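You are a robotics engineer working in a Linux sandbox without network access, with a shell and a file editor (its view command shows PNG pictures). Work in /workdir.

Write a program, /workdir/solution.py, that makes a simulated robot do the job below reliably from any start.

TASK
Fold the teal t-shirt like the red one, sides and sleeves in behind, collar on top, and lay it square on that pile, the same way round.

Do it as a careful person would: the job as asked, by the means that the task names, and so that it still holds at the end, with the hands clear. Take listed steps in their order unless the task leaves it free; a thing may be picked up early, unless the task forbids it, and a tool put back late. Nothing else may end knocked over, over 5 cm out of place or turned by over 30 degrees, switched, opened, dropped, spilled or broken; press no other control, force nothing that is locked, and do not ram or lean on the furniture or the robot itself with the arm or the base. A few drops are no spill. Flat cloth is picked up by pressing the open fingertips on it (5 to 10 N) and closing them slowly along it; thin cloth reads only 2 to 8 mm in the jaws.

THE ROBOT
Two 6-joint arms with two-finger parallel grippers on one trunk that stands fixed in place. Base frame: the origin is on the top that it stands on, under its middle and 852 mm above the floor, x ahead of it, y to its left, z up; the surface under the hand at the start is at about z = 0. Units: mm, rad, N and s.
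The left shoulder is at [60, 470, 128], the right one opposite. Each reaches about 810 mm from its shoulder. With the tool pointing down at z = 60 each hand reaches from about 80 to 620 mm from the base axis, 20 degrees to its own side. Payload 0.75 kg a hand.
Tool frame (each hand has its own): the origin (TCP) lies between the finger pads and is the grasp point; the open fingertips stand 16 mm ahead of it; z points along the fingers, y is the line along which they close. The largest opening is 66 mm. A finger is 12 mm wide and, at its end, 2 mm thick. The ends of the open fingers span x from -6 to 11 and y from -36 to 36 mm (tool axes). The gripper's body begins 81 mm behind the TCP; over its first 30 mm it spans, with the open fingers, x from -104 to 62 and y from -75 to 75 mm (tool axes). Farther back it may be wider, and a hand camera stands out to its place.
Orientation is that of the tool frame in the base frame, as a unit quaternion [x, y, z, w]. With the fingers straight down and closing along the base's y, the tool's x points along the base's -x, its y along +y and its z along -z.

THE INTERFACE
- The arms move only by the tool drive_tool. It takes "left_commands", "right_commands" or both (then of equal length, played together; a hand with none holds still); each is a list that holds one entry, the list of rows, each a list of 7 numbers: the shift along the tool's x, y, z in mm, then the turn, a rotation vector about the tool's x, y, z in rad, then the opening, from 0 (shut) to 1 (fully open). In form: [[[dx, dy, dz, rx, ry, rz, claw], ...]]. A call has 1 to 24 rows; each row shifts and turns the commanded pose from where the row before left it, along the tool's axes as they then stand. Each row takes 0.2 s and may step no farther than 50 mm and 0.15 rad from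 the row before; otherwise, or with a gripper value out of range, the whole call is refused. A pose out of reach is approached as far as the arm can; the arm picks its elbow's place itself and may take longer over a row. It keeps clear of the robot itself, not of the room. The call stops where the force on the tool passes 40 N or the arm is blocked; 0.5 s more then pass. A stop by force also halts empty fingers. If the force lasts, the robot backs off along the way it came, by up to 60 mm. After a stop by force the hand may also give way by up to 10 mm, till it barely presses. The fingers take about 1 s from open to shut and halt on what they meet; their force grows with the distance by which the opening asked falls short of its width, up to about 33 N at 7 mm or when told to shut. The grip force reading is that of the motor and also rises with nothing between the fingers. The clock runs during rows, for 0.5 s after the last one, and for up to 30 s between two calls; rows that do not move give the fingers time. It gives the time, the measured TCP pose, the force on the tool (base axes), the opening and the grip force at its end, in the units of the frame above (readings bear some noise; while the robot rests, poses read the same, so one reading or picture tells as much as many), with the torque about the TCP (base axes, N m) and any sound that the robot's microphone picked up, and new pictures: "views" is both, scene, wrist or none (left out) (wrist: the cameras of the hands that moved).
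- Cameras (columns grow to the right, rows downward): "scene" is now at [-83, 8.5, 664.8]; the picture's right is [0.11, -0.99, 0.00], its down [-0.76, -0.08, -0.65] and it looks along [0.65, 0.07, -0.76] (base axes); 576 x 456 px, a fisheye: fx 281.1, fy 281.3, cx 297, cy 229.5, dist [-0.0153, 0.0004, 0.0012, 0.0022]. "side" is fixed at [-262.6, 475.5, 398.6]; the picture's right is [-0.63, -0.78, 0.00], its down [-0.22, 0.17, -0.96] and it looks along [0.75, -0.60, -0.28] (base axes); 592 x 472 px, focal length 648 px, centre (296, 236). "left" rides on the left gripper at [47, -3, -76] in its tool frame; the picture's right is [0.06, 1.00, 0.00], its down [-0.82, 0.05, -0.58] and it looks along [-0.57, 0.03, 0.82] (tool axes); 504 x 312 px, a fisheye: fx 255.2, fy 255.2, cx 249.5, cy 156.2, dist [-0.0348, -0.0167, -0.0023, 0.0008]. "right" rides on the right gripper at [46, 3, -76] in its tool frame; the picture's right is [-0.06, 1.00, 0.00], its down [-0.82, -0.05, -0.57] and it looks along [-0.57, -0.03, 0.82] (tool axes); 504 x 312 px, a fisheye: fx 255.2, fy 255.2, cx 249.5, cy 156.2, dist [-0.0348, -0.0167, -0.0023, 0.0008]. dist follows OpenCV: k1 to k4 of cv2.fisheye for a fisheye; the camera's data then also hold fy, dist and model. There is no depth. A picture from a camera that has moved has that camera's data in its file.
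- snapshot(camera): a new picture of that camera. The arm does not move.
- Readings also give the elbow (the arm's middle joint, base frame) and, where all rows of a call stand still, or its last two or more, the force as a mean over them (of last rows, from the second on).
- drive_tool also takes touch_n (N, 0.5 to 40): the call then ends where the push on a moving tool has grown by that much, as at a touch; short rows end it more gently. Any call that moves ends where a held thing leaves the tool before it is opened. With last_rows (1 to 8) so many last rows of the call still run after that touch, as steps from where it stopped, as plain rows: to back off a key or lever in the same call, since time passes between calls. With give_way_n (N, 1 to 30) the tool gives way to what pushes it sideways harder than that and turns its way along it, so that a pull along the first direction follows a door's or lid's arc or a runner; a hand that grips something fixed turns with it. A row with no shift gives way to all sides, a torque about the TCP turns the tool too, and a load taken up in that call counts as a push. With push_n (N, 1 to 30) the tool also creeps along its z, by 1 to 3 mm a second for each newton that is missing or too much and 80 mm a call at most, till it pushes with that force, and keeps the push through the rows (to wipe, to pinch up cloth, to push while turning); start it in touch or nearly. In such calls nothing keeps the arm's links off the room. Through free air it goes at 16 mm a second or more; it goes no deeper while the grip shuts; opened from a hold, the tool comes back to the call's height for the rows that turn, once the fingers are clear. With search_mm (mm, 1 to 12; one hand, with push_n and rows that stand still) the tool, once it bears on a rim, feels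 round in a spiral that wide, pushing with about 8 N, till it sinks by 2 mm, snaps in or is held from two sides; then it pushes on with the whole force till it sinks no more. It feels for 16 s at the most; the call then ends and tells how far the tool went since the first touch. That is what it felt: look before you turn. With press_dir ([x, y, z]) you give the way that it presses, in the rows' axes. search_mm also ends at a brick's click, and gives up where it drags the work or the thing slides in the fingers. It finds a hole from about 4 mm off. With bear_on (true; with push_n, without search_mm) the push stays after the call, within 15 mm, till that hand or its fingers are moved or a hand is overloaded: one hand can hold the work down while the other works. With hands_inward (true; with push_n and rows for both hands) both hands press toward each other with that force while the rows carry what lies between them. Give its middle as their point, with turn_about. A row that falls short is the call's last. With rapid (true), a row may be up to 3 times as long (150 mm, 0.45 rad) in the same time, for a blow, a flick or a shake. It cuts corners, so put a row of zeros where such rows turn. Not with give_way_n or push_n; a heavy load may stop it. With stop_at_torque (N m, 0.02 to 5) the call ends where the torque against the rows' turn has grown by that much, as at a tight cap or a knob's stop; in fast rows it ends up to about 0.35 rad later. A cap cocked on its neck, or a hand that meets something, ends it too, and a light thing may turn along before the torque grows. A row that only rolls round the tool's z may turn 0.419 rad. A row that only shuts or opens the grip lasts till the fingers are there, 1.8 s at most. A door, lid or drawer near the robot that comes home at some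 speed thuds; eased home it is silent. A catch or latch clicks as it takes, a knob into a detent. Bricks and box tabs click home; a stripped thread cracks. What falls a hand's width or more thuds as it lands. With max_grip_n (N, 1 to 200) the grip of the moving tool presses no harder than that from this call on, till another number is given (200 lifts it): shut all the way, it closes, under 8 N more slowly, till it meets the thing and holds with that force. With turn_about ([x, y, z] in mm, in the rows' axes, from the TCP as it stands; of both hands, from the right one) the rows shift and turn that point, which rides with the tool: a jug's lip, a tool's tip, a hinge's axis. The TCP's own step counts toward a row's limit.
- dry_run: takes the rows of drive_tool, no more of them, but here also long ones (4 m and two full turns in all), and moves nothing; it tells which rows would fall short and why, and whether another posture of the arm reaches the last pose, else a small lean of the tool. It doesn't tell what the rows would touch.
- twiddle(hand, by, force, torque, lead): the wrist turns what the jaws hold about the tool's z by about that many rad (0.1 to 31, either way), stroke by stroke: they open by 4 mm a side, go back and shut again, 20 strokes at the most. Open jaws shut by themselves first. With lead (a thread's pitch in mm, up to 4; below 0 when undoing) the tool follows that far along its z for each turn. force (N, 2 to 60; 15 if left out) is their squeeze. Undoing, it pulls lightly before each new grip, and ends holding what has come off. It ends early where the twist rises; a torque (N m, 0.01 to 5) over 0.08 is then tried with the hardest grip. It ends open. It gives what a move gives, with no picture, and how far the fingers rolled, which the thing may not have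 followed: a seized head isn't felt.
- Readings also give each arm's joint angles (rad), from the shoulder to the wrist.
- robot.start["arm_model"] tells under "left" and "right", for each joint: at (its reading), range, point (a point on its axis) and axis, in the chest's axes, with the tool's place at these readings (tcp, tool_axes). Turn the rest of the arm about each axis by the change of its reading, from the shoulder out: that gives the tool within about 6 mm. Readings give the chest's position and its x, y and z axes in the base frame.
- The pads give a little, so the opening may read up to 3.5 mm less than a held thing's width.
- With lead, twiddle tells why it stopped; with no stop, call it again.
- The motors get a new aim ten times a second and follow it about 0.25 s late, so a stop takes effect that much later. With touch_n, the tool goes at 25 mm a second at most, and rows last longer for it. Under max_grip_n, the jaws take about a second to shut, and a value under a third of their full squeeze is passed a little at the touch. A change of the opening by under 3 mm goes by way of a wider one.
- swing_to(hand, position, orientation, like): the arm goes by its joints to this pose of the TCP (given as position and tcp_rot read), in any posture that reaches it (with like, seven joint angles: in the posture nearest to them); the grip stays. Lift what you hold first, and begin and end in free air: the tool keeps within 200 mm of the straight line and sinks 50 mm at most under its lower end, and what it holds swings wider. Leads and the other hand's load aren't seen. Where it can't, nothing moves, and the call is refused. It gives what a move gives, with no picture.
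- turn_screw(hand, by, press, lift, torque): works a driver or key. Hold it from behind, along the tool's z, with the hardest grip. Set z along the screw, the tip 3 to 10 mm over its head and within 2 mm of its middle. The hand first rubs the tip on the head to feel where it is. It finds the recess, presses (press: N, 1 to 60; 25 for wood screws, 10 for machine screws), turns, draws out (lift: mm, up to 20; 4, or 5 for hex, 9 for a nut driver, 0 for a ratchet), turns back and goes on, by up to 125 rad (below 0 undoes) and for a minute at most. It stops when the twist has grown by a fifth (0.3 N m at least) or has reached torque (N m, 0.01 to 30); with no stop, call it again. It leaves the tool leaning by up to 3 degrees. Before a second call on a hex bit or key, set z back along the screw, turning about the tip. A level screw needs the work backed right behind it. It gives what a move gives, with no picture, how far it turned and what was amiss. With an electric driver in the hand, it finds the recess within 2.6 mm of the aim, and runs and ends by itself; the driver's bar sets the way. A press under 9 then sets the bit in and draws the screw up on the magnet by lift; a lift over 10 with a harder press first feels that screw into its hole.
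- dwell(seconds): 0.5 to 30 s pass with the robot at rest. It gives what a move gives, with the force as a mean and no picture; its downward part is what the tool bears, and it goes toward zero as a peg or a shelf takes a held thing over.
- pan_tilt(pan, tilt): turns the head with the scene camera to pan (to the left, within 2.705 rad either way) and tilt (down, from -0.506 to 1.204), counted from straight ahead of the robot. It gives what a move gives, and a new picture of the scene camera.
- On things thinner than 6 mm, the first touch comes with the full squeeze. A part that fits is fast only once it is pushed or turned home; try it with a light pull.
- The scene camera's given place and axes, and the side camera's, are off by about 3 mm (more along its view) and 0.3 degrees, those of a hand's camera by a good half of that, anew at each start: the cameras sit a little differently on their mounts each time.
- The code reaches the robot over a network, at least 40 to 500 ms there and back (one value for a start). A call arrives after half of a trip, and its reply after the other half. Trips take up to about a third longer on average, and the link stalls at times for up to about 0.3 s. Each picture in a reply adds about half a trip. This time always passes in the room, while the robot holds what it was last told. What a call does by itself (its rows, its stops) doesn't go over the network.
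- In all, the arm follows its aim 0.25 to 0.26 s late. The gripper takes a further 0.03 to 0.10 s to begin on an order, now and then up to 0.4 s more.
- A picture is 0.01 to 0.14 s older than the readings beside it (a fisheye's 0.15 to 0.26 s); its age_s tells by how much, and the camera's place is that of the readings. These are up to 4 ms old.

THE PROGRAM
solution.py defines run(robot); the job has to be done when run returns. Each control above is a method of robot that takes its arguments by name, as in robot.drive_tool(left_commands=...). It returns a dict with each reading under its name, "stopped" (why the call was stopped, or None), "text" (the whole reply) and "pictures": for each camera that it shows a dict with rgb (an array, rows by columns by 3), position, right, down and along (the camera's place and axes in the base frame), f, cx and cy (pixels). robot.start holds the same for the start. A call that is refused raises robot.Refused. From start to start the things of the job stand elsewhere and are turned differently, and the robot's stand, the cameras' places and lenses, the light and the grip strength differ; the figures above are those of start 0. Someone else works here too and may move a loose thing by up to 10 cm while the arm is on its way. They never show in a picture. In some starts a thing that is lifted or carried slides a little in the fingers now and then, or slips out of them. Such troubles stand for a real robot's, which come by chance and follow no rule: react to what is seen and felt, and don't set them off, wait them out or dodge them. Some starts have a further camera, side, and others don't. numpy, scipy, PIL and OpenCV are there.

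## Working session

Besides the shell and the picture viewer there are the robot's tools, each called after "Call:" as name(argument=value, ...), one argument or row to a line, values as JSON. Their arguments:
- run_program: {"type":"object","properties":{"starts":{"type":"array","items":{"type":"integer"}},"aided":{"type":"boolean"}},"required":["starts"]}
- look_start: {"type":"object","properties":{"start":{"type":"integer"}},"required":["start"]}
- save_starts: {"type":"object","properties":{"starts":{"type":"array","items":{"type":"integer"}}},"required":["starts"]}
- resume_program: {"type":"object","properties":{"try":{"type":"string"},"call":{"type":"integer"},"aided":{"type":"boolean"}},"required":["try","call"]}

Start 0 reads:
clock: 0.0
left_position: [284.3, 211.8, 293.9]
left_tcp_rot: [0.001, 1.0, 0.004, -0.004]
left_contact_force: [-0.2, -0.3, 0.2]
left_ft_torque: [0.06, 0.04, 0.04]
left_width: 66.0
left_grip_force: 0.0
left_joint angles: [0.855, -0.03, 0.0, 1.384, 0.0, 1.796, 0.853]
left_elbow: [92.8, 432.0, 429.9]
right_position: [348.1, -62.1, 206.7]
right_tcp_rot: [0.0, 1.0, -0.004, -0.004]
right_contact_force: [0.2, -0.8, 0.7]
right_ft_torque: [-0.02, -0.02, -0.01]
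right_width: 66.0
right_grip_force: 0.1
right_joint angles: [0.955, 0.546, 0.0, 0.848, 0.003, 1.759, 0.953]
right_elbow: [179.2, -301.1, 354.0]
chest position: [-0.1, -0.1, 128.1]
chest axes: [[1.0, 0.0, 0.0], [0.0, 1.0, 0.0], [0.0, 0.0, 1.0]]
head pan, tilt: [0.11, 0.864]
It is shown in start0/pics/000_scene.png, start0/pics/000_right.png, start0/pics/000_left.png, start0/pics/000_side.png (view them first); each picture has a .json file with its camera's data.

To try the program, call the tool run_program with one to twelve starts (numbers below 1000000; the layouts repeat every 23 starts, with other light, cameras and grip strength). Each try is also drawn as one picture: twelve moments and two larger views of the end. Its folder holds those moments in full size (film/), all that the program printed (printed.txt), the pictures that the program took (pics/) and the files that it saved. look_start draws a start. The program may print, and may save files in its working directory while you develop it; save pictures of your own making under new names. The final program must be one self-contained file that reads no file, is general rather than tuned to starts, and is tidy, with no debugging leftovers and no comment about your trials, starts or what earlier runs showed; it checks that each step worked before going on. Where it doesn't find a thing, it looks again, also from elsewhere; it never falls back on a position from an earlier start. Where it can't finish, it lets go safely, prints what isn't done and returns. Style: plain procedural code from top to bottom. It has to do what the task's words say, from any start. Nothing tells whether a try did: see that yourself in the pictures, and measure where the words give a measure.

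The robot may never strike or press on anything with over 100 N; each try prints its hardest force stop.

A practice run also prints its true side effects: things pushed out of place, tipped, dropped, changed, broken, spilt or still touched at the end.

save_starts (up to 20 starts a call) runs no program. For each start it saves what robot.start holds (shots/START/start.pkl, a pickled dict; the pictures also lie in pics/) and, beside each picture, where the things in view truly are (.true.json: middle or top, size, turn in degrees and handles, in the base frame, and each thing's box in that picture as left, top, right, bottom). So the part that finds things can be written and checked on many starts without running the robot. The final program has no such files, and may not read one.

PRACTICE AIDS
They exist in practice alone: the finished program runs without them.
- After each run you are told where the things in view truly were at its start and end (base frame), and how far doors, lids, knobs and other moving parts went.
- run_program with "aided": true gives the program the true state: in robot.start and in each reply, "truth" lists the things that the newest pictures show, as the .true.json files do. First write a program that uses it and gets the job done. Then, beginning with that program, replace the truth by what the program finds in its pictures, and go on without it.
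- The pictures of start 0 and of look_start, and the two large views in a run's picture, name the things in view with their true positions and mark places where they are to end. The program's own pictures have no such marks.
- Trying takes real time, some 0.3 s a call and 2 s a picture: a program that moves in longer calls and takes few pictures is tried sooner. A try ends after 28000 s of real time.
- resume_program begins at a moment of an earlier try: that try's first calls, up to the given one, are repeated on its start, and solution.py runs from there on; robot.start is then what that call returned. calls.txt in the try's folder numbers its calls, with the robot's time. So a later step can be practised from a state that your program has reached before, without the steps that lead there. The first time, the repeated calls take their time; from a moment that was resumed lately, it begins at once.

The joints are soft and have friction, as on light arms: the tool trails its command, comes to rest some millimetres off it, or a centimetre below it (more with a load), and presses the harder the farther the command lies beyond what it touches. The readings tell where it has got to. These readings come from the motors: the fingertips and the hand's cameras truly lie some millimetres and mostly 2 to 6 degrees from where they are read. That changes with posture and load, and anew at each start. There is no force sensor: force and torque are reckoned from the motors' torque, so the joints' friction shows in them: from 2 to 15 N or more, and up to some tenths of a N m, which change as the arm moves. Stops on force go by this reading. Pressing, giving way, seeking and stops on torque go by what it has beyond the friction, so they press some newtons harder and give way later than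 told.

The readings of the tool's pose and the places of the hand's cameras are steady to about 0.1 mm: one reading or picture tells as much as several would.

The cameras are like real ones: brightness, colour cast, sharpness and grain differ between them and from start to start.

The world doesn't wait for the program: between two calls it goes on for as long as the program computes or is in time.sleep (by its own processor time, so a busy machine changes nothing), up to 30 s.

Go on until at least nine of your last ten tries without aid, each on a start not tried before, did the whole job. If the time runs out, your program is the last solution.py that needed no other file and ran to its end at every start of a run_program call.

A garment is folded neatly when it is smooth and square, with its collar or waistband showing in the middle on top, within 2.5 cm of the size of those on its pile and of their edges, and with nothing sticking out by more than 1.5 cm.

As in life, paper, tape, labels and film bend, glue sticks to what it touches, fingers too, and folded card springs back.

```bash
cd /workdir; ls -laR . | head -50; cat start0/pics/*.json; nproc; free -g; python3 --version
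```

```text
.:
total 16
drwxr-xr-x  4 agent agent 4096 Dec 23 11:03 .
drwxr-xr-x 22 root  root  4096 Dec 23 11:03 ..
drwxr-xr-x  2 agent agent 4096 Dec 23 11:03 pics
drwxr-xr-x  3 agent agent 4096 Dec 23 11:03 start0

./pics:
total 8
drwxr-xr-x 2 agent agent 4096 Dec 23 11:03 .
drwxr-xr-x 4 agent agent 4096 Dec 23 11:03 ..

./start0:
total 12
drwxr-xr-x 3 agent agent 4096 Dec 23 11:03 .
drwxr-xr-x 4 agent agent 4096 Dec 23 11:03 ..
drwxr-xr-x 2 agent agent 4096 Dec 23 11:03 pics

./start0/pics:
total 1184
drwxr-xr-x 2 agent agent   4096 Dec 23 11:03 .
drwxr-xr-x 3 agent agent   4096 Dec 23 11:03 ..
-rw-r--r-- 1 agent agent    271 Jan  1  1970 000_left.json
-rw-r--r-- 1 agent agent 168752 Jan  1  1970 000_left.png
-rw-r--r-- 1 agent agent    272 Jan  1  1970 000_right.json
-rw-r--r-- 1 agent agent 220839 Jan  1  1970 000_right.png
-rw-r--r-- 1 agent agent    267 Jan  1  1970 000_scene.json
-rw-r--r-- 1 agent agent 397794 Jan  1  1970 000_scene.png
-rw-r--r-- 1 agent agent    197 Jan  1  1970 000_side.json
-rw-r--r-- 1 agent agent 391432 Jan  1  1970 000_side.png
{"position": [237.3, 208.3, 370.2], "right": [-0.0589, 0.9982, 0.0073], "down": [0.82, 0.0442, 0.5707], "along": [0.5693, 0.0396, -0.8212], "f": 255.2, "cx": 249.5, "cy": 156.2, "fy": 255.2, "dist": [-0.0348, -0.0167, -0.0023, 0.0008], "model": "fisheye", "age_s": 0.197}{"position": [302.0, -58.2, 282.6], "right": [0.0581, 0.9983, -0.0085], "down": [0.8222, -0.043, 0.5677], "along": [0.5663, -0.04, -0.8233], "f": 255.2, "cx": 249.5, "cy": 156.2, "fy": 255.2, "dist": [-0.0348, -0.0167, -0.0023, 0.0008], "model": "fisheye", "age_s": 0.222}{"position": [-83.0, 8.5, 664.8], "right": [0.1094, -0.994, 0.0], "down": [-0.756, -0.0832, -0.6492], "along": [0.6453, 0.0711, -0.7606], "f": 281.1, "cx": 297.0, "cy": 229.5, "fy":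 281.3, "dist": [-0.0153, 0.0004, 0.0012, 0.0022], "model": "fisheye", "age_s": 0.203}{"position": [-262.6, 475.5, 398.6], "right": [-0.6261, -0.7797, 0.0], "down": [-0.2177, 0.1748, -0.9602], "along": [0.7487, -0.6012, -0.2791], "f": 648.4, "cx": 296.0, "cy": 236.0, "age_s": 0.029}2
               total        used        free      shared  buff/cache   available
Mem:               3           0           3           0           0           3
Swap:              0           0           0
Python 3.13.15
```

View /workdir/start0/pics/000_scene.png

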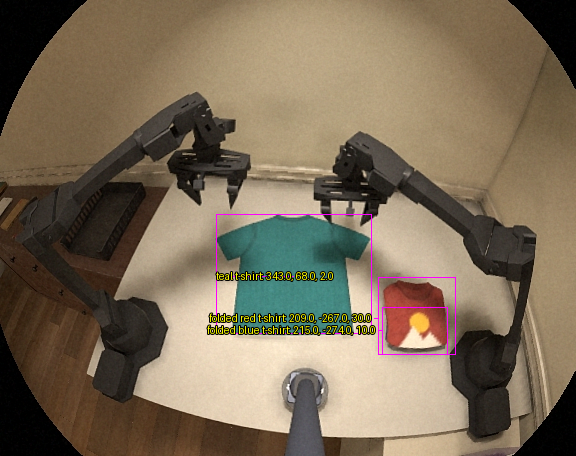

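View /workdir/start0/pics/000_side.png

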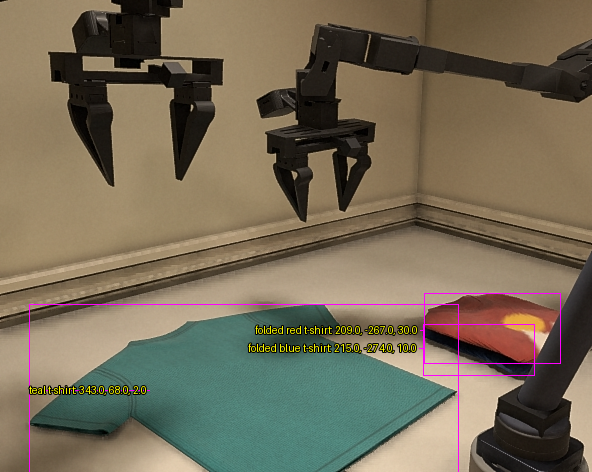

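View /workdir/start0/pics/000_left.png

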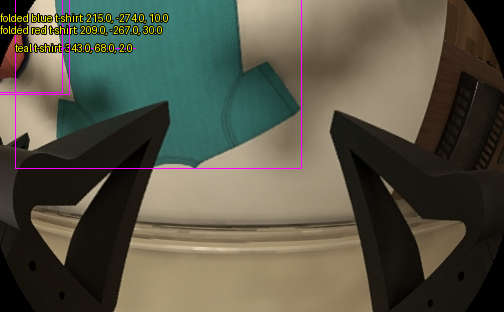

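View /workdir/start0/pics/000_right.png

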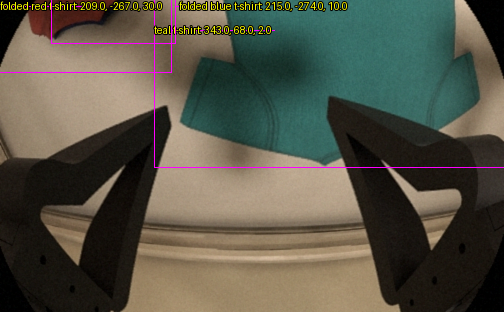

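Call:
save_starts(
  starts=[0,1,2,3,4,5,6,7,8,9,10,11],
)

```text
shots/0: start.pkl, pics/000_scene.true.json, pics/000_right.true.json, pics/000_left.true.json, pics/000_side.true.json
shots/1: start.pkl, pics/000_scene.true.json, pics/000_right.true.json, pics/000_left.true.json, pics/000_side.true.json
shots/2: start.pkl, pics/000_scene.true.json, pics/000_right.true.json, pics/000_left.true.json, pics/000_side.true.json
shots/3: start.pkl, pics/000_scene.true.json, pics/000_right.true.json, pics/000_left.true.json, pics/000_side.true.json
shots/4: start.pkl, pics/000_scene.true.json, pics/000_right.true.json, pics/000_left.true.json, pics/000_side.true.json
shots/5: start.pkl, pics/000_scene.true.json, pics/000_right.true.json, pics/000_left.true.json, pics/000_side.true.json
shots/6: start.pkl, pics/000_scene.true.json, pics/000_right.true.json, pics/000_left.true.json, pics/000_side.true.json
shots/7: start.pkl, pics/000_scene.true.json, pics/000_right.true.json, pics/000_left.true.json, pics/000_side.true.json
shots/8: start.pkl, pics/000_scene.true.json, pics/000_right.true.json, pics/000_left.true.json, pics/000_side.true.json
shots/9: start.pkl, pics/000_scene.true.json, pics/000_right.true.json, pics/000_left.true.json, pics/000_side.true.json
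shots/10: start.pkl, pics/000_scene.true.json, pics/000_right.true.json, pics/000_left.true.json, pics/000_side.true.json
shots/11: start.pkl, pics/000_scene.true.json, pics/000_right.true.json, pics/000_left.true.json, pics/000_side.true.json
```

Call:
save_starts(
  starts=[12,13,14,15,16,17,18,19,20,21,22],
)

```text
shots/12: start.pkl, pics/000_scene.true.json, pics/000_right.true.json, pics/000_left.true.json, pics/000_side.true.json
shots/13: start.pkl, pics/000_scene.true.json, pics/000_right.true.json, pics/000_left.true.json, pics/000_side.true.json
shots/14: start.pkl, pics/000_scene.true.json, pics/000_right.true.json, pics/000_left.true.json, pics/000_side.true.json
shots/15: start.pkl, pics/000_scene.true.json, pics/000_right.true.json, pics/000_left.true.json, pics/000_side.true.json
shots/16: start.pkl, pics/000_scene.true.json, pics/000_right.true.json, pics/000_left.true.json, pics/000_side.true.json
shots/17: start.pkl, pics/000_scene.true.json, pics/000_right.true.json, pics/000_left.true.json, pics/000_side.true.json
shots/18: start.pkl, pics/000_scene.true.json, pics/000_right.true.json, pics/000_left.true.json, pics/000_side.true.json
shots/19: start.pkl, pics/000_scene.true.json, pics/000_right.true.json, pics/000_left.true.json, pics/000_side.true.json
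shots/20: start.pkl, pics/000_scene.true.json, pics/000_right.true.json, pics/000_left.true.json, pics/000_side.true.json
shots/21: start.pkl, pics/000_scene.true.json, pics/000_right.true.json, pics/000_left.true.json, pics/000_side.true.json
shots/22: start.pkl, pics/000_scene.true.json, pics/000_right.true.json, pics/000_left.true.json, pics/000_side.true.json
```

```bash
cd /workdir; ls shots/0 shots/0/pics; cat shots/0/pics/000_scene.true.json; echo; python3 -c "
import pickle,pprint
s=pickle.load(open('shots/0/start.pkl','rb'))
for k,v in s.items():
    if k=='pictures':
        for c,p in v.items(): print(c,{a:(b if a!='rgb' else b.shape) for a,b in p.items()})
    else: print(k,repr(v))
"; pip list 2>/dev/null
```

```text
shots/0:
pics
start.pkl

shots/0/pics:
000_left.json
000_left.png
000_left.true.json
000_right.json
000_right.png
000_right.true.json
000_scene.json
000_scene.png
000_scene.true.json
000_side.json
000_side.png
000_side.true.json
{"time_s": 0.0, "things": [{"name": "teal t-shirt", "centre": [343.0, 68.0, 2.0], "corners": [[416.0, 308.0, 3.0], [122.0, 193.0, 3.0], [157.0, -106.0, 2.0], [470.0, -149.0, 3.0]], "top_z": 8.0, "own_corners": [[157.0, -106.0, 2.0], [122.0, 193.0, 3.0], [416.0, 308.0, 3.0], [470.0, -149.0, 3.0]], "lies_open": 1.0, "neck": [522.0, 89.0, 2.0], "box": [216, 214, 371, 333]}, {"name": "folded red t-shirt", "centre": [209.0, -267.0, 30.0], "size": [180.0, 199.0, 20.0], "yaw": -91.0, "tilt": 0, "foot_top_z": [20.0, 41.0], "box": [378, 277, 455, 354]}, {"name": "folded blue t-shirt", "centre": [215.0, -274.0, 10.0], "size": [180.0, 199.0, 20.0], "yaw": -93.0, "tilt": 0, "foot_top_z": [-2.0, 22.0], "box": [382, 307, 447, 354]}]}
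stopped None
text 'clock: 0.0\nleft_position: [284.3, 211.8, 293.9]\nleft_tcp_rot: [0.001, 1.0, 0.004, -0.004]\nleft_contact_force: [-0.2, -0.3, 0.2]\nleft_ft_torque: [0.06, 0.04, 0.04]\nleft_width: 66.0\nleft_grip_force: 0.0\nleft_joint angles: [0.855, -0.03, 0.0, 1.384, 0.0, 1.796, 0.853]\nleft_elbow: [92.8, 432.0, 429.9]\nright_position: [348.1, -62.1, 206.7]\nright_tcp_rot: [0.0, 1.0, -0.004, -0.004]\nright_contact_force: [0.2, -0.8, 0.7]\nright_ft_torque: [-0.02, -0.02, -0.01]\nright_width: 66.0\nright_grip_force: 0.1\nright_joint angles: [0.955, 0.546, 0.0, 0.848, 0.003, 1.759, 0.953]\nright_elbow: [179.2, -301.1, 354.0]\nchest position: [-0.1, -0.1, 128.1]\nchest axes: [[1.0, 0.0, 0.0], [0.0, 1.0, 0.0], [0.0, 0.0, 1.0]]\nhead pan, tilt: [0.11, 0.864]'
clock 0.0
left_position [284.3, 211.8, 293.9]
left_tcp_rot [0.001, 1.0, 0.004, -0.004]
left_contact_force [-0.2, -0.3, 0.2]
left_ft_torque [0.06, 0.04, 0.04]
left_width 66.0
left_grip_force 0.0
left_joint angles [0.855, -0.03, 0.0, 1.384, 0.0, 1.796, 0.853]
left_elbow [92.8, 432.0, 429.9]
right_position [348.1, -62.1, 206.7]
right_tcp_rot [0.0, 1.0, -0.004, -0.004]
right_contact_force [0.2, -0.8, 0.7]
right_ft_torque [-0.02, -0.02, -0.01]
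right_width 66.0
right_grip_force 0.1
right_joint angles [0.955, 0.546, 0.0, 0.848, 0.003, 1.759, 0.953]
right_elbow [179.2, -301.1, 354.0]
chest position [-0.1, -0.1, 128.1]
chest axes [[1.0, 0.0, 0.0], [0.0, 1.0, 0.0], [0.0, 0.0, 1.0]]
head pan, tilt [0.11, 0.864]
scene {'position': array([-83. ,   8.5, 664.8]), 'right': array([ 0.1094, -0.994 ,  0.    ]), 'down': array([-0.756 , -0.0832, -0.6492]), 'along': array([ 0.6453,  0.0711, -0.7606]), 'f': 281.1, 'cx': 297.0, 'cy': 229.5, 'fy': 281.3, 'dist': array([-0.0153,  0.0004,  0.0012,  0.0022]), 'model': 'fisheye', 'age_s': 0.203, 'rgb': (456, 576, 3)}
right {'position': array([302. , -58.2, 282.6]), 'right': array([ 0.0581,  0.9983, -0.0085]), 'down': array([ 0.8222, -0.043 ,  0.5677]), 'along': array([ 0.5663, -0.04  , -0.8233]), 'f': 255.2, 'cx': 249.5, 'cy': 156.2, 'fy': 255.2, 'dist': array([-0.0348, -0.0167, -0.0023,  0.0008]), 'model': 'fisheye', 'age_s': 0.222, 'rgb': (312, 504, 3)}
left {'position': array([237.3, 208.3, 370.2]), 'right': array([-0.0589,  0.9982,  0.0073]), 'down': array([0.82  , 0.0442, 0.5707]), 'along': array([ 0.5693,  0.0396, -0.8212]), 'f': 255.2, 'cx': 249.5, 'cy': 156.2, 'fy': 255.2, 'dist': array([-0.0348, -0.0167, -0.0023,  0.0008]), 'model': 'fisheye', 'age_s': 0.197, 'rgb': (312, 504, 3)}
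side {'position': array([-262.6,  475.5,  398.6]), 'right': array([-0.6261, -0.7797,  0.    ]), 'down': array([-0.2177,  0.1748, -0.9602]), 'along': array([ 0.7487, -0.6012, -0.2791]), 'f': 648.4, 'cx': 296.0, 'cy': 236.0, 'age_s': 0.029, 'rgb': (472, 592, 3)}
arm_model {'left': {'at': [0.85539, -0.02897, 0.0, 1.38492, 0.00087, 1.79542, 0.85277], 'range': [[-3.05433, 3.05433], [-1.81514, 1.22173], [0.0, 0.0], [0.03491, 3.10669], [-3.05433, 3.05433], [-1.8326, 2.19911], [-3.05433, 3.05433]], 'point': [[60.0, 470.0, -48.0], [60.0, 470.0, 0.0], [60.0, 470.0, 0.0], [93.3, 431.6, 301.6], [221.5, 284.1, 344.3], [285.6, 210.4, 365.6], [284.9, 211.1, 260.9]], 'axis': [[0.0, 0.0, -1.0], [0.7548, 0.656, 0.0], [0.0, 0.0, 0.0], [0.7548, 0.656, 0.0], [-0.6409, 0.7374, -0.2132], [0.7549, 0.6558, -0.0008], [0.007, -0.0068, 1.0]], 'slides': [False, False, False, False, False, False, False], 'tcp': [284.3, 211.8, 165.9], 'tool_axes': [[-1.0, 0.0019, 0.0062], [0.0019, 1.0, 0.0068], [-0.0062, 0.0068, -1.0]]}, 'right': {'at': [0.95452, 0.54542, 0.0, 0.8491, 0.00349, 1.75999, 0.95347], 'range': [[-3.05433, 3.05433], [-1.81514, 1.22173], [0.0, 0.0], [0.03491, 3.10669], [-3.05433, 3.05433], [-1.8326, 2.19911], [-3.05433, 3.05433]], 'point': [[60.0, -470.0, -48.0], [60.0, -470.0, 0.0], [60.0, -470.0, 0.0], [179.4, -301.4, 225.6], [293.2, -140.7, 260.7], [350.1, -60.4, 278.2], [349.0, -61.3, 173.5]], 'axis': [[0.0, 0.0, 1.0], [-0.8161, 0.5779, 0.0], [0.0, 0.0, 0.0], [-0.8161, 0.5779, 0.0], [0.569, 0.8034, 0.1754], [-0.8164, 0.5774, 0.0035], [-0.0103, -0.0086, -0.9999]], 'slides': [False, False, False, False, False, False, False], 'tcp': [348.1, -62.1, 78.5], 'tool_axes': [[-1.0, -0.0009, 0.0095], [-0.0009, 1.0, -0.0086], [-0.0095, -0.0086, -0.9999]]}}
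```

```bash
cd /workdir; cat > mont.py <<'E'
import sys,numpy as np
from PIL import Image, ImageDraw
def mont(files,out,cols=3,scale=1.0):
    ims=[Image.open(f).convert('RGB') if isinstance(f,str) else Image.fromarray(f) for f in files]
    w=max(i.width for i in ims);h=max(i.height for i in ims)
    rows=(len(ims)+cols-1)//cols
    M=Image.new('RGB',(w*cols,h*rows))
    for k,i in enumerate(ims):
        M.paste(i,((k%cols)*w,(k//cols)*h))
        ImageDraw.Draw(M).text(((k%cols)*w+3,(k//cols)*h+3),files[k][-40:] if isinstance(files[k],str) else str(k),fill=(255,255,0))
    if scale!=1: M=M.resize((int(M.width*scale),int(M.height*scale)),Image.LANCZOS)
    M.save(out)
if __name__=='__main__':
    mont(sys.argv[4:],sys.argv[1],int(sys.argv[2]),float(sys.argv[3]))
E
python3 mont.py m1.png 4 0.8 shots/{0..11}/pics/000_scene.png;python3 mont.py m2.png 4 0.8 shots/{12..22}/pics/000_scene.png
python3 -c "
import json,pickle,numpy as np
for i in range(23):
    t=json.load(open(f'shots/{i}/pics/000_scene.true.json'))['things']
    s=pickle.load(open(f'shots/{i}/start.pkl','rb'))
    T=[x for x in t if 'teal' in x['name']][0]
    c=np.array(T['own_corners']);n=np.array(T['neck']);h=(c[0]+c[1])/2
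    print(i,T['centre'][:2],'ang %.0f'%np.degrees(np.arctan2(*(n-h)[1::-1])),'L %.0f W %.0f span %.0f'%(np.linalg.norm(n-h),np.linalg.norm(c[0]-c[1]),np.linalg.norm(c[2]-c[3])),[(x['name'][7:11],x['centre'],x.get('size'),x.get('yaw')) for x in t if x is not T], s['arm_model']['left']['point'][0], s['scene']['position'],s['head pan, tilt'])
"
```

```text
Traceback (most recent call last):
  File "<string>", line 8, in <module>
    print(i,T['centre'][:2],'ang %.0f'%np.degrees(np.arctan2(*(n-h)[1::-1])),'L %.0f W %.0f span %.0f'%(np.linalg.norm(n-h),np.linalg.norm(c[0]-c[1]),np.linalg.norm(c[2]-c[3])),[(x['name'][7:11],x['centre'],x.get('size'),x.get('yaw')) for x in t if x is not T], s['arm_model']['left']['point'][0], s['scene']['position'],s['head pan, tilt'])
                                                                                                                                                                                                                                                                                                          ~^^^^^^^^^
KeyError: 'scene'
```

View /workdir/m1.png

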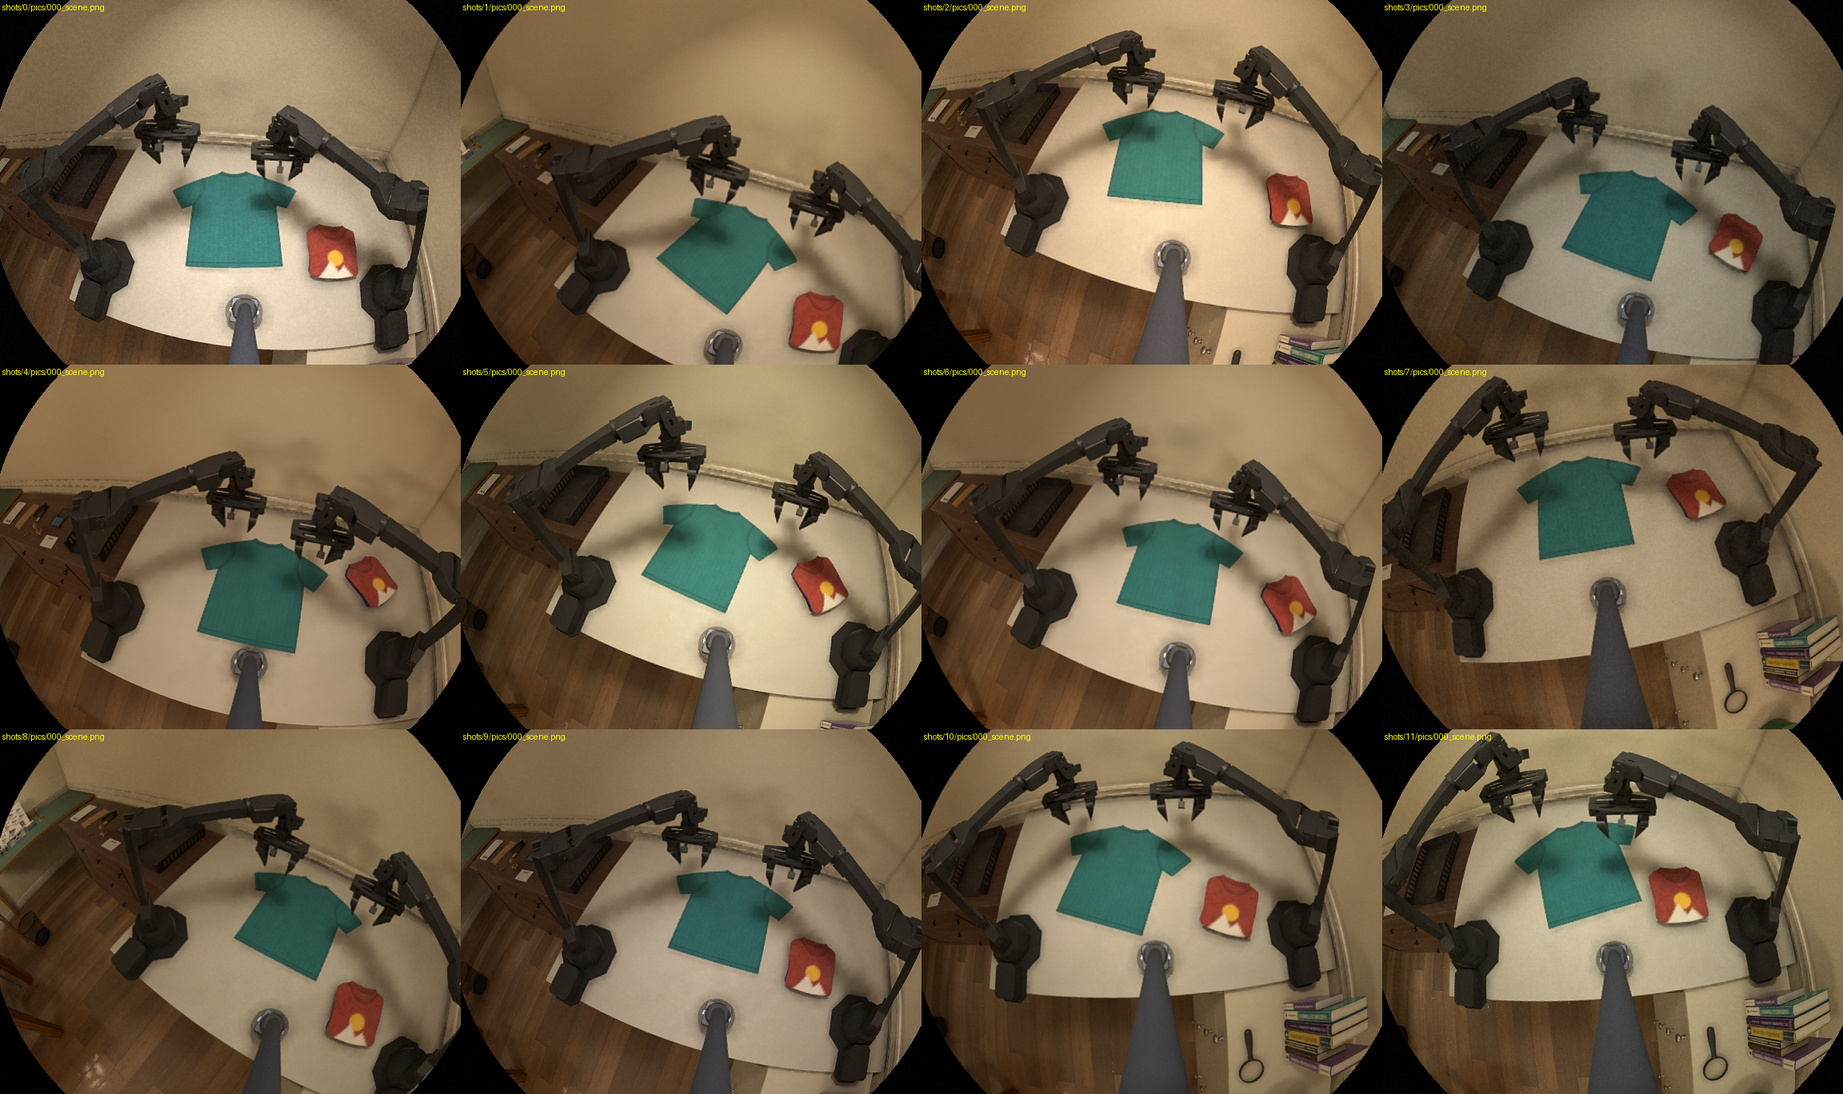

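View /workdir/m2.png

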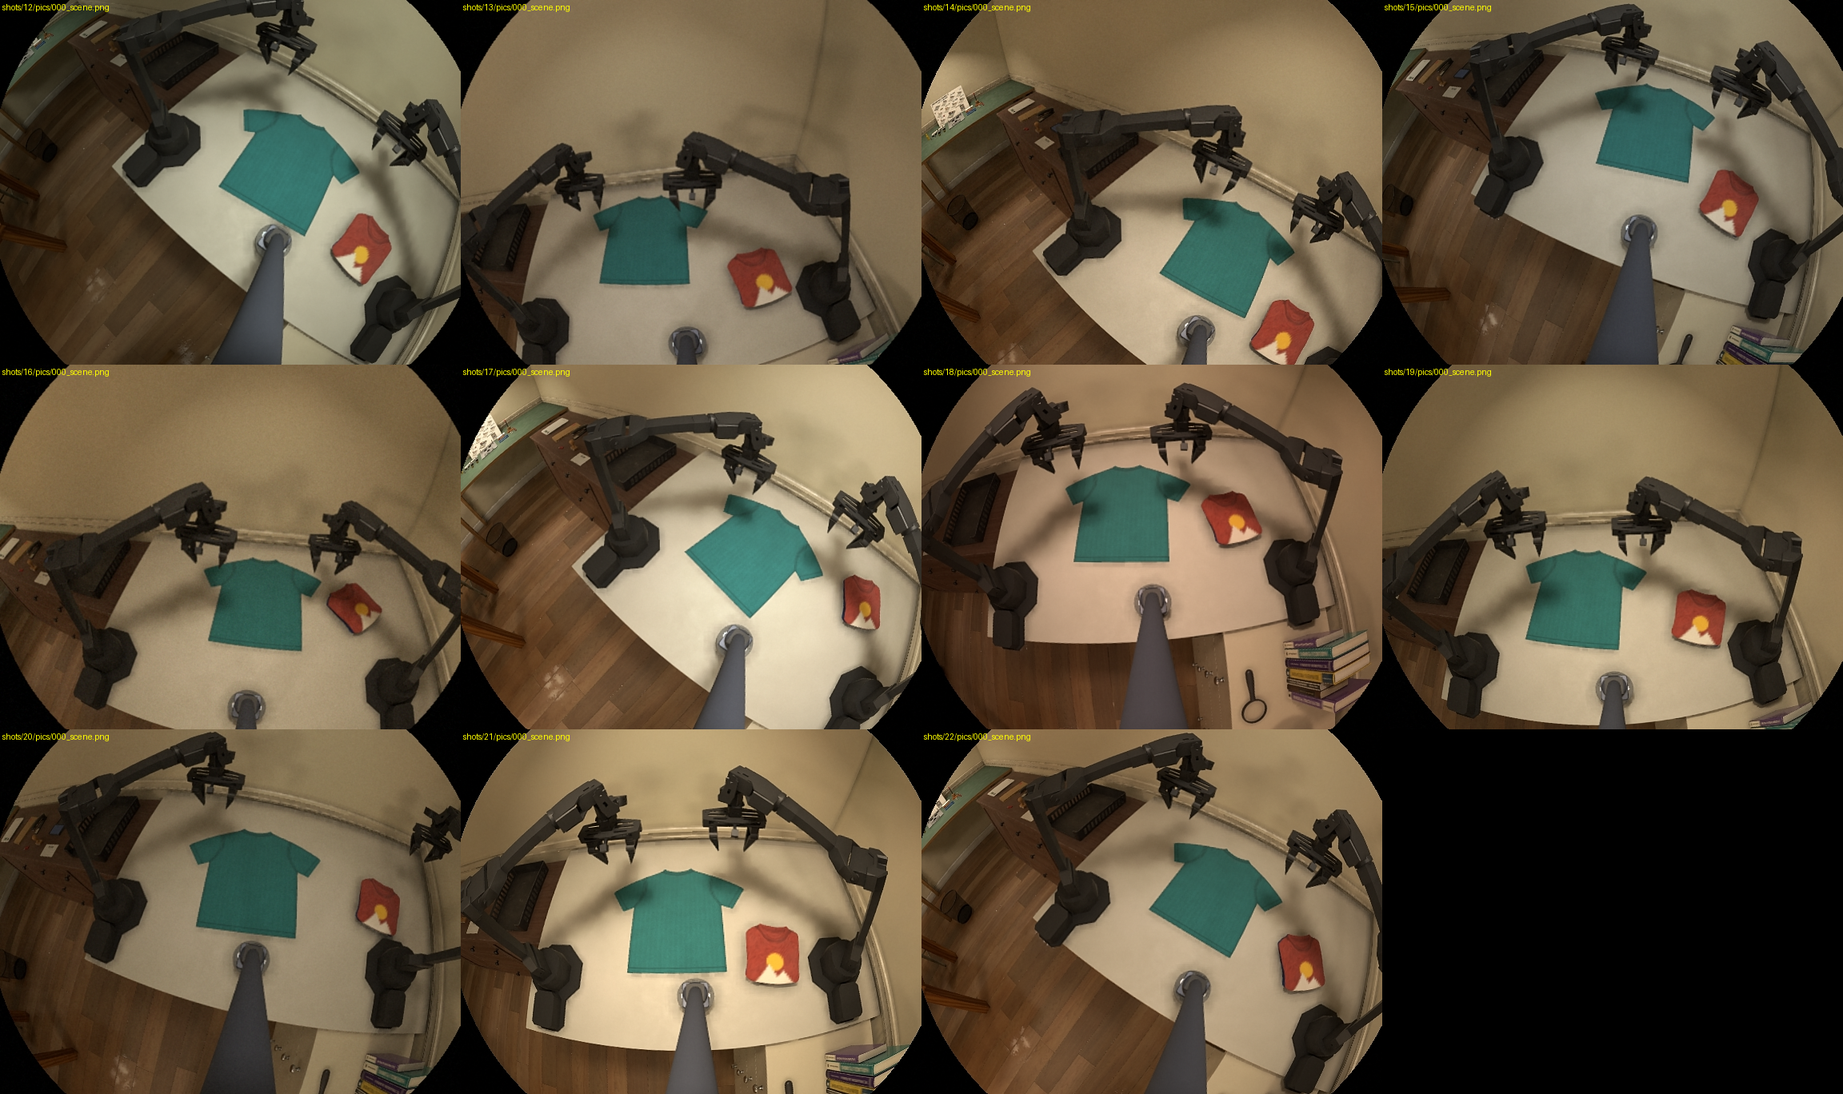

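```bash
cd /workdir; python3 -c "
import json,pickle,numpy as np
for i in range(23):
    t=json.load(open(f'shots/{i}/pics/000_scene.true.json'))['things']
    s=pickle.load(open(f'shots/{i}/start.pkl','rb'))
    T=[x for x in t if 'teal' in x['name']][0]
    c=np.array(T['own_corners']);n=np.array(T['neck']);h=(c[0]+c[1])/2
    print(i,T['centre'][:2],'ang %.0f'%np.degrees(np.arctan2(*(n-h)[1::-1])),'L %.0f W %.0f span %.0f'%(np.linalg.norm(n-h),np.linalg.norm(c[0]-c[1]),np.linalg.norm(c[2]-c[3])),[(x['name'][7:11],[int(v) for v in x['centre']],[int(v) for v in x.get('size')],x.get('yaw')) for x in t if x is not T], s['arm_model']['left']['point'][0], s['pictures']['scene']['position'],s['head pan, tilt'],s['pictures']['scene']['f'])
"; python3 -c "import cv2,scipy,numpy;print(cv2.__version__,scipy.__version__,numpy.__version__)"; python3 -c "import matplotlib"; python3 -c "import mujoco"; which gcc g++ cc
```

```text
0 [343.0, 68.0] ang 7 L 385 W 301 span 460 [('red ', [209, -267, 30], [180, 199, 20], -91.0), ('blue', [215, -274, 10], [180, 199, 20], -93.0)] [60.0, 470.0, -48.0] [-83.    8.5 664.8] [0.11, 0.864] 281.1
1 [338.0, 113.0] ang -16 L 385 W 302 span 461 [('red ', [156, -251, 30], [180, 199, 20], -86.0), ('blue', [163, -256, 10], [180, 199, 20], -88.0)] [60.0, 470.0, -48.0] [-84.1  34.7 675.1] [0.429, 0.737] 281.1
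2 [367.0, 126.0] ang 9 L 385 W 302 span 461 [('red ', [270, -354, 30], [180, 199, 20], -82.0), ('blue', [277, -356, 10], [180, 199, 20], -85.0)] [60.0, 470.0, -48.0] [-98.4  15.9 648.6] [0.253, 1.093] 281.1
3 [319.0, 105.0] ang -6 L 385 W 301 span 461 [('red ', [286, -288, 30], [180, 199, 20], -113.0), ('blue', [285, -297, 10], [180, 199, 20], -116.0)] [60.0, 470.0, -48.0] [-86.   20.4 663.7] [0.269, 0.878] 281.1
4 [270.0, 17.0] ang -2 L 385 W 301 span 460 [('red ', [352, -395, 30], [180, 199, 20], -54.0), ('blue', [359, -402, 10], [180, 199, 20], -56.0)] [60.0, 470.0, -48.0] [-87.2  15.8 660.6] [0.213, 0.918] 281.1
5 [330.0, 115.0] ang -9 L 385 W 302 span 461 [('red ', [275, -298, 30], [180, 199, 20], -56.0), ('blue', [282, -303, 10], [180, 199, 20], -59.0)] [60.0, 470.0, -48.0] [-93.4  19.6 654.5] [0.286, 1.004] 281.1
6 [331.0, 89.0] ang 2 L 385 W 301 span 460 [('red ', [260, -328, 30], [180, 199, 20], -54.0), ('blue', [267, -334, 10], [180, 199, 20], -57.0)] [60.0, 470.0, -48.0] [-90.   21.2 658.8] [0.295, 0.944] 281.1
7 [353.0, 40.0] ang -1 L 385 W 301 span 461 [('red ', [290, -359, 30], [180, 199, 20], -78.0), ('blue', [298, -361, 10], [180, 199, 20], -81.0)] [60.0, 470.0, -48.0] [-105.2  -11.1  642.1] [-0.199, 1.201] 281.1
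8 [398.0, 98.0] ang 2 L 385 W 301 span 460 [('red ', [158, -220, 30], [180, 199, 20], -83.0), ('blue', [165, -222, 10], [180, 199, 20], -85.0)] [60.0, 470.0, -48.0] [-99.9  39.1 657.1] [0.576, 0.967] 281.1
9 [374.0, 56.0] ang -1 L 386 W 301 span 461 [('red ', [229, -262, 30], [180, 199, 20], -93.0), ('blue', [235, -269, 10], [180, 199, 20], -96.0)] [60.0, 470.0, -48.0] [-92.2  21.1 656.3] [0.302, 0.977] 281.1
10 [316.0, 115.0] ang -18 L 385 W 301 span 460 [('red ', [151, -238, 30], [180, 199, 20], -111.0), ('blue', [150, -247, 10], [180, 199, 20], -114.0)] [60.0, 470.0, -48.0] [-104.2   -3.1  642.2] [-0.056, 1.201] 281.1
11 [347.0, 91.0] ang 13 L 385 W 301 span 460 [('red ', [186, -215, 30], [180, 199, 20], -91.0), ('blue', [192, -222, 10], [180, 199, 20], -93.0)] [60.0, 470.0, -48.0] [-104.3   -5.1  642.2] [-0.093, 1.201] 281.1
12 [260.0, 110.0] ang 8 L 385 W 302 span 460 [('red ', [159, -245, 30], [180, 199, 20], -100.0), ('blue', [162, -253, 10], [180, 199, 20], -102.0)] [60.0, 470.0, -48.0] [-116.5   35.2  642.2] [0.681, 1.201] 281.1
13 [414.0, 93.0] ang -6 L 385 W 301 span 461 [('red ', [169, -253, 30], [180, 199, 20], -86.0), ('blue', [176, -259, 10], [180, 199, 20], -89.0)] [60.0, 470.0, -48.0] [-77.9 -14.5 674.9] [-0.175, 0.738] 281.1
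14 [309.0, 66.0] ang 5 L 385 W 301 span 461 [('red ', [135, -236, 30], [180, 199, 20], -93.0), ('blue', [140, -243, 10], [180, 199, 20], -96.0)] [60.0, 470.0, -48.0] [-97.6  49.4 668.1] [0.67, 0.822] 281.1
15 [388.0, 86.0] ang 9 L 385 W 302 span 461 [('red ', [195, -242, 30], [180, 199, 20], -106.0), ('blue', [196, -251, 10], [180, 199, 20], -109.0)] [60.0, 470.0, -48.0] [-108.    20.6  642.1] [0.377, 1.201] 281.1
16 [405.0, -3.0] ang -0 L 385 W 301 span 461 [('red ', [372, -355, 30], [180, 199, 20], -54.0), ('blue', [378, -361, 10], [180, 199, 20], -57.0)] [60.0, 470.0, -48.0] [-77.6  11.8 674.5] [0.143, 0.744] 281.1
17 [321.0, 111.0] ang -11 L 385 W 301 span 460 [('red ', [359, -322, 30], [180, 199, 20], -71.0), ('blue', [367, -322, 10], [180, 199, 20], -73.0)] [60.0, 470.0, -48.0] [-107.4   41.1  651.7] [0.665, 1.045] 281.1
18 [341.0, 74.0] ang -5 L 385 W 301 span 460 [('red ', [256, -281, 30], [180, 199, 20], -80.0), ('blue', [264, -283, 10], [180, 199, 20], -83.0)] [60.0, 470.0, -48.0] [-101.7   -5.4  644.3] [-0.093, 1.164] 281.1
19 [346.0, 108.0] ang -6 L 385 W 302 span 461 [('red ', [204, -285, 30], [180, 199, 20], -112.0), ('blue', [203, -294, 10], [180, 199, 20], -115.0)] [60.0, 470.0, -48.0] [-80.4  -4.9 668.5] [-0.061, 0.817] 281.1
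20 [282.0, 57.0] ang 7 L 386 W 302 span 461 [('red ', [272, -400, 30], [180, 199, 20], -101.0), ('blue', [275, -408, 10], [180, 199, 20], -103.0)] [60.0, 470.0, -48.0] [-105.7   13.3  642.2] [0.241, 1.201] 281.1
21 [281.0, 56.0] ang -0 L 385 W 301 span 460 [('red ', [118, -238, 30], [180, 199, 20], -99.0), ('blue', [122, -245, 10], [180, 199, 20], -102.0)] [60.0, 470.0, -48.0] [-93.1  -2.  651.9] [-0.03, 1.044] 281.1
22 [353.0, 91.0] ang -1 L 385 W 301 span 460 [('red ', [253, -286, 30], [180, 199, 20], -60.0), ('blue', [260, -289, 10], [180, 199, 20], -63.0)] [60.0, 470.0, -48.0] [-107.3   33.8  647.7] [0.571, 1.107] 281.1
4.12.0 1.16.1 2.3.5Traceback (most recent call last):
  File "<string>", line 1, in <module>
    import matplotlib
ModuleNotFoundError: No module named 'matplotlib'
which: no gcc in (/usr/local/sbin:/usr/local/bin:/usr/sbin:/usr/bin:/sbin:/bin)
which: no g++ in (/usr/local/sbin:/usr/local/bin:/usr/sbin:/usr/bin:/sbin:/bin)
which: no cc in (/usr/local/sbin:/usr/local/bin:/usr/sbin:/usr/bin:/sbin:/bin)
```

```bash
cd /workdir; cat > vis.py <<'E'
import numpy as np, cv2, json, pickle
from PIL import Image
def load(path):
    c=json.load(open(path.replace('.png','.json')))
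    for k in ('position','right','down','along'): c[k]=np.array(c[k])
    c['rgb']=np.array(Image.open(path).convert('RGB'))
    return c
def project(c,P):
    d=np.asarray(P,float)-c['position']
    x,y,z=d@c['right'],d@c['down'],d@c['along']
    if c.get('model')=='fisheye':
        r=np.hypot(x,y)+1e-9; t=np.arctan2(r,z); k=c['dist']
        td=t*(1+k[0]*t**2+k[1]*t**4+k[2]*t**6+k[3]*t**8)
        return np.stack([c['cx']+c['f']*td*x/r,c['cy']+c['fy']*td*y/r],-1)
    return np.stack([c['cx']+c['f']*x/z,c['cy']+c['f']*y/z],-1)
def ortho(c,z=0,x=(0,700),y=(-550,450),s=1.0,grid=True):
    X,Y=np.meshgrid(np.arange(x[1],x[0],-1/s),np.arange(y[1],y[0],-1/s),indexing='ij')
    uv=project(c,np.stack([X,Y,np.full_like(X,z)],-1)).astype(np.float32)
    im=cv2.remap(c['rgb'],uv[...,0],uv[...,1],cv2.INTER_CUBIC)
    if grid:
        o=im.copy()
        for gx in range(-1000,1000,50):
            cv2.line(o,(0,int((x[1]-gx)*s)),(im.shape[1],int((x[1]-gx)*s)),(255,255,255),1)
            cv2.line(o,(int((y[1]-gx)*s),0),(int((y[1]-gx)*s),im.shape[0]),(255,255,255),1)
        im=cv2.addWeighted(im,.85,o,.15,0)
        for gx in range(-1000,1000,100):
            cv2.putText(im,str(gx),(0,int((x[1]-gx)*s)),0,.4,(255,255,0))
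            cv2.putText(im,str(gx),(int((y[1]-gx)*s),12),0,.4,(255,255,0))
    return im
E
python3 -c "
from vis import *
c=load('shots/21/pics/000_scene.png')
Image.fromarray(ortho(c,2,x=(-150,750),y=(-700,600),s=1.2)).save('o.png')
c=load('shots/21/pics/000_side.png')
"; python3 mont.py m1.png 3 1 shots/{1,2,4,11,16,21}/pics/000_side.png; cat shots/21/pics/000_scene.true.json
```

```text
{"time_s": 0.0, "things": [{"name": "teal t-shirt", "centre": [281.0, 56.0, 2.0], "corners": [[382.0, 286.0, 3.0], [76.0, 207.0, 3.0], [76.0, -94.0, 2.0], [382.0, -174.0, 3.0]], "top_z": 8.0, "own_corners": [[76.0, -94.0, 2.0], [76.0, 207.0, 3.0], [382.0, 286.0, 3.0], [382.0, -174.0, 3.0]], "lies_open": 1.0, "neck": [461.0, 56.0, 2.0], "box": [192, 175, 353, 306]}, {"name": "folded red t-shirt", "centre": [118.0, -238.0, 30.0], "size": [180.0, 199.0, 20.0], "yaw": -99.0, "tilt": 0, "foot_top_z": [20.0, 41.0], "box": [354, 243, 427, 321]}, {"name": "folded blue t-shirt", "centre": [122.0, -245.0, 10.0], "size": [180.0, 199.0, 20.0], "yaw": -102.0, "tilt": 0, "foot_top_z": [-2.0, 22.0]}]}
```

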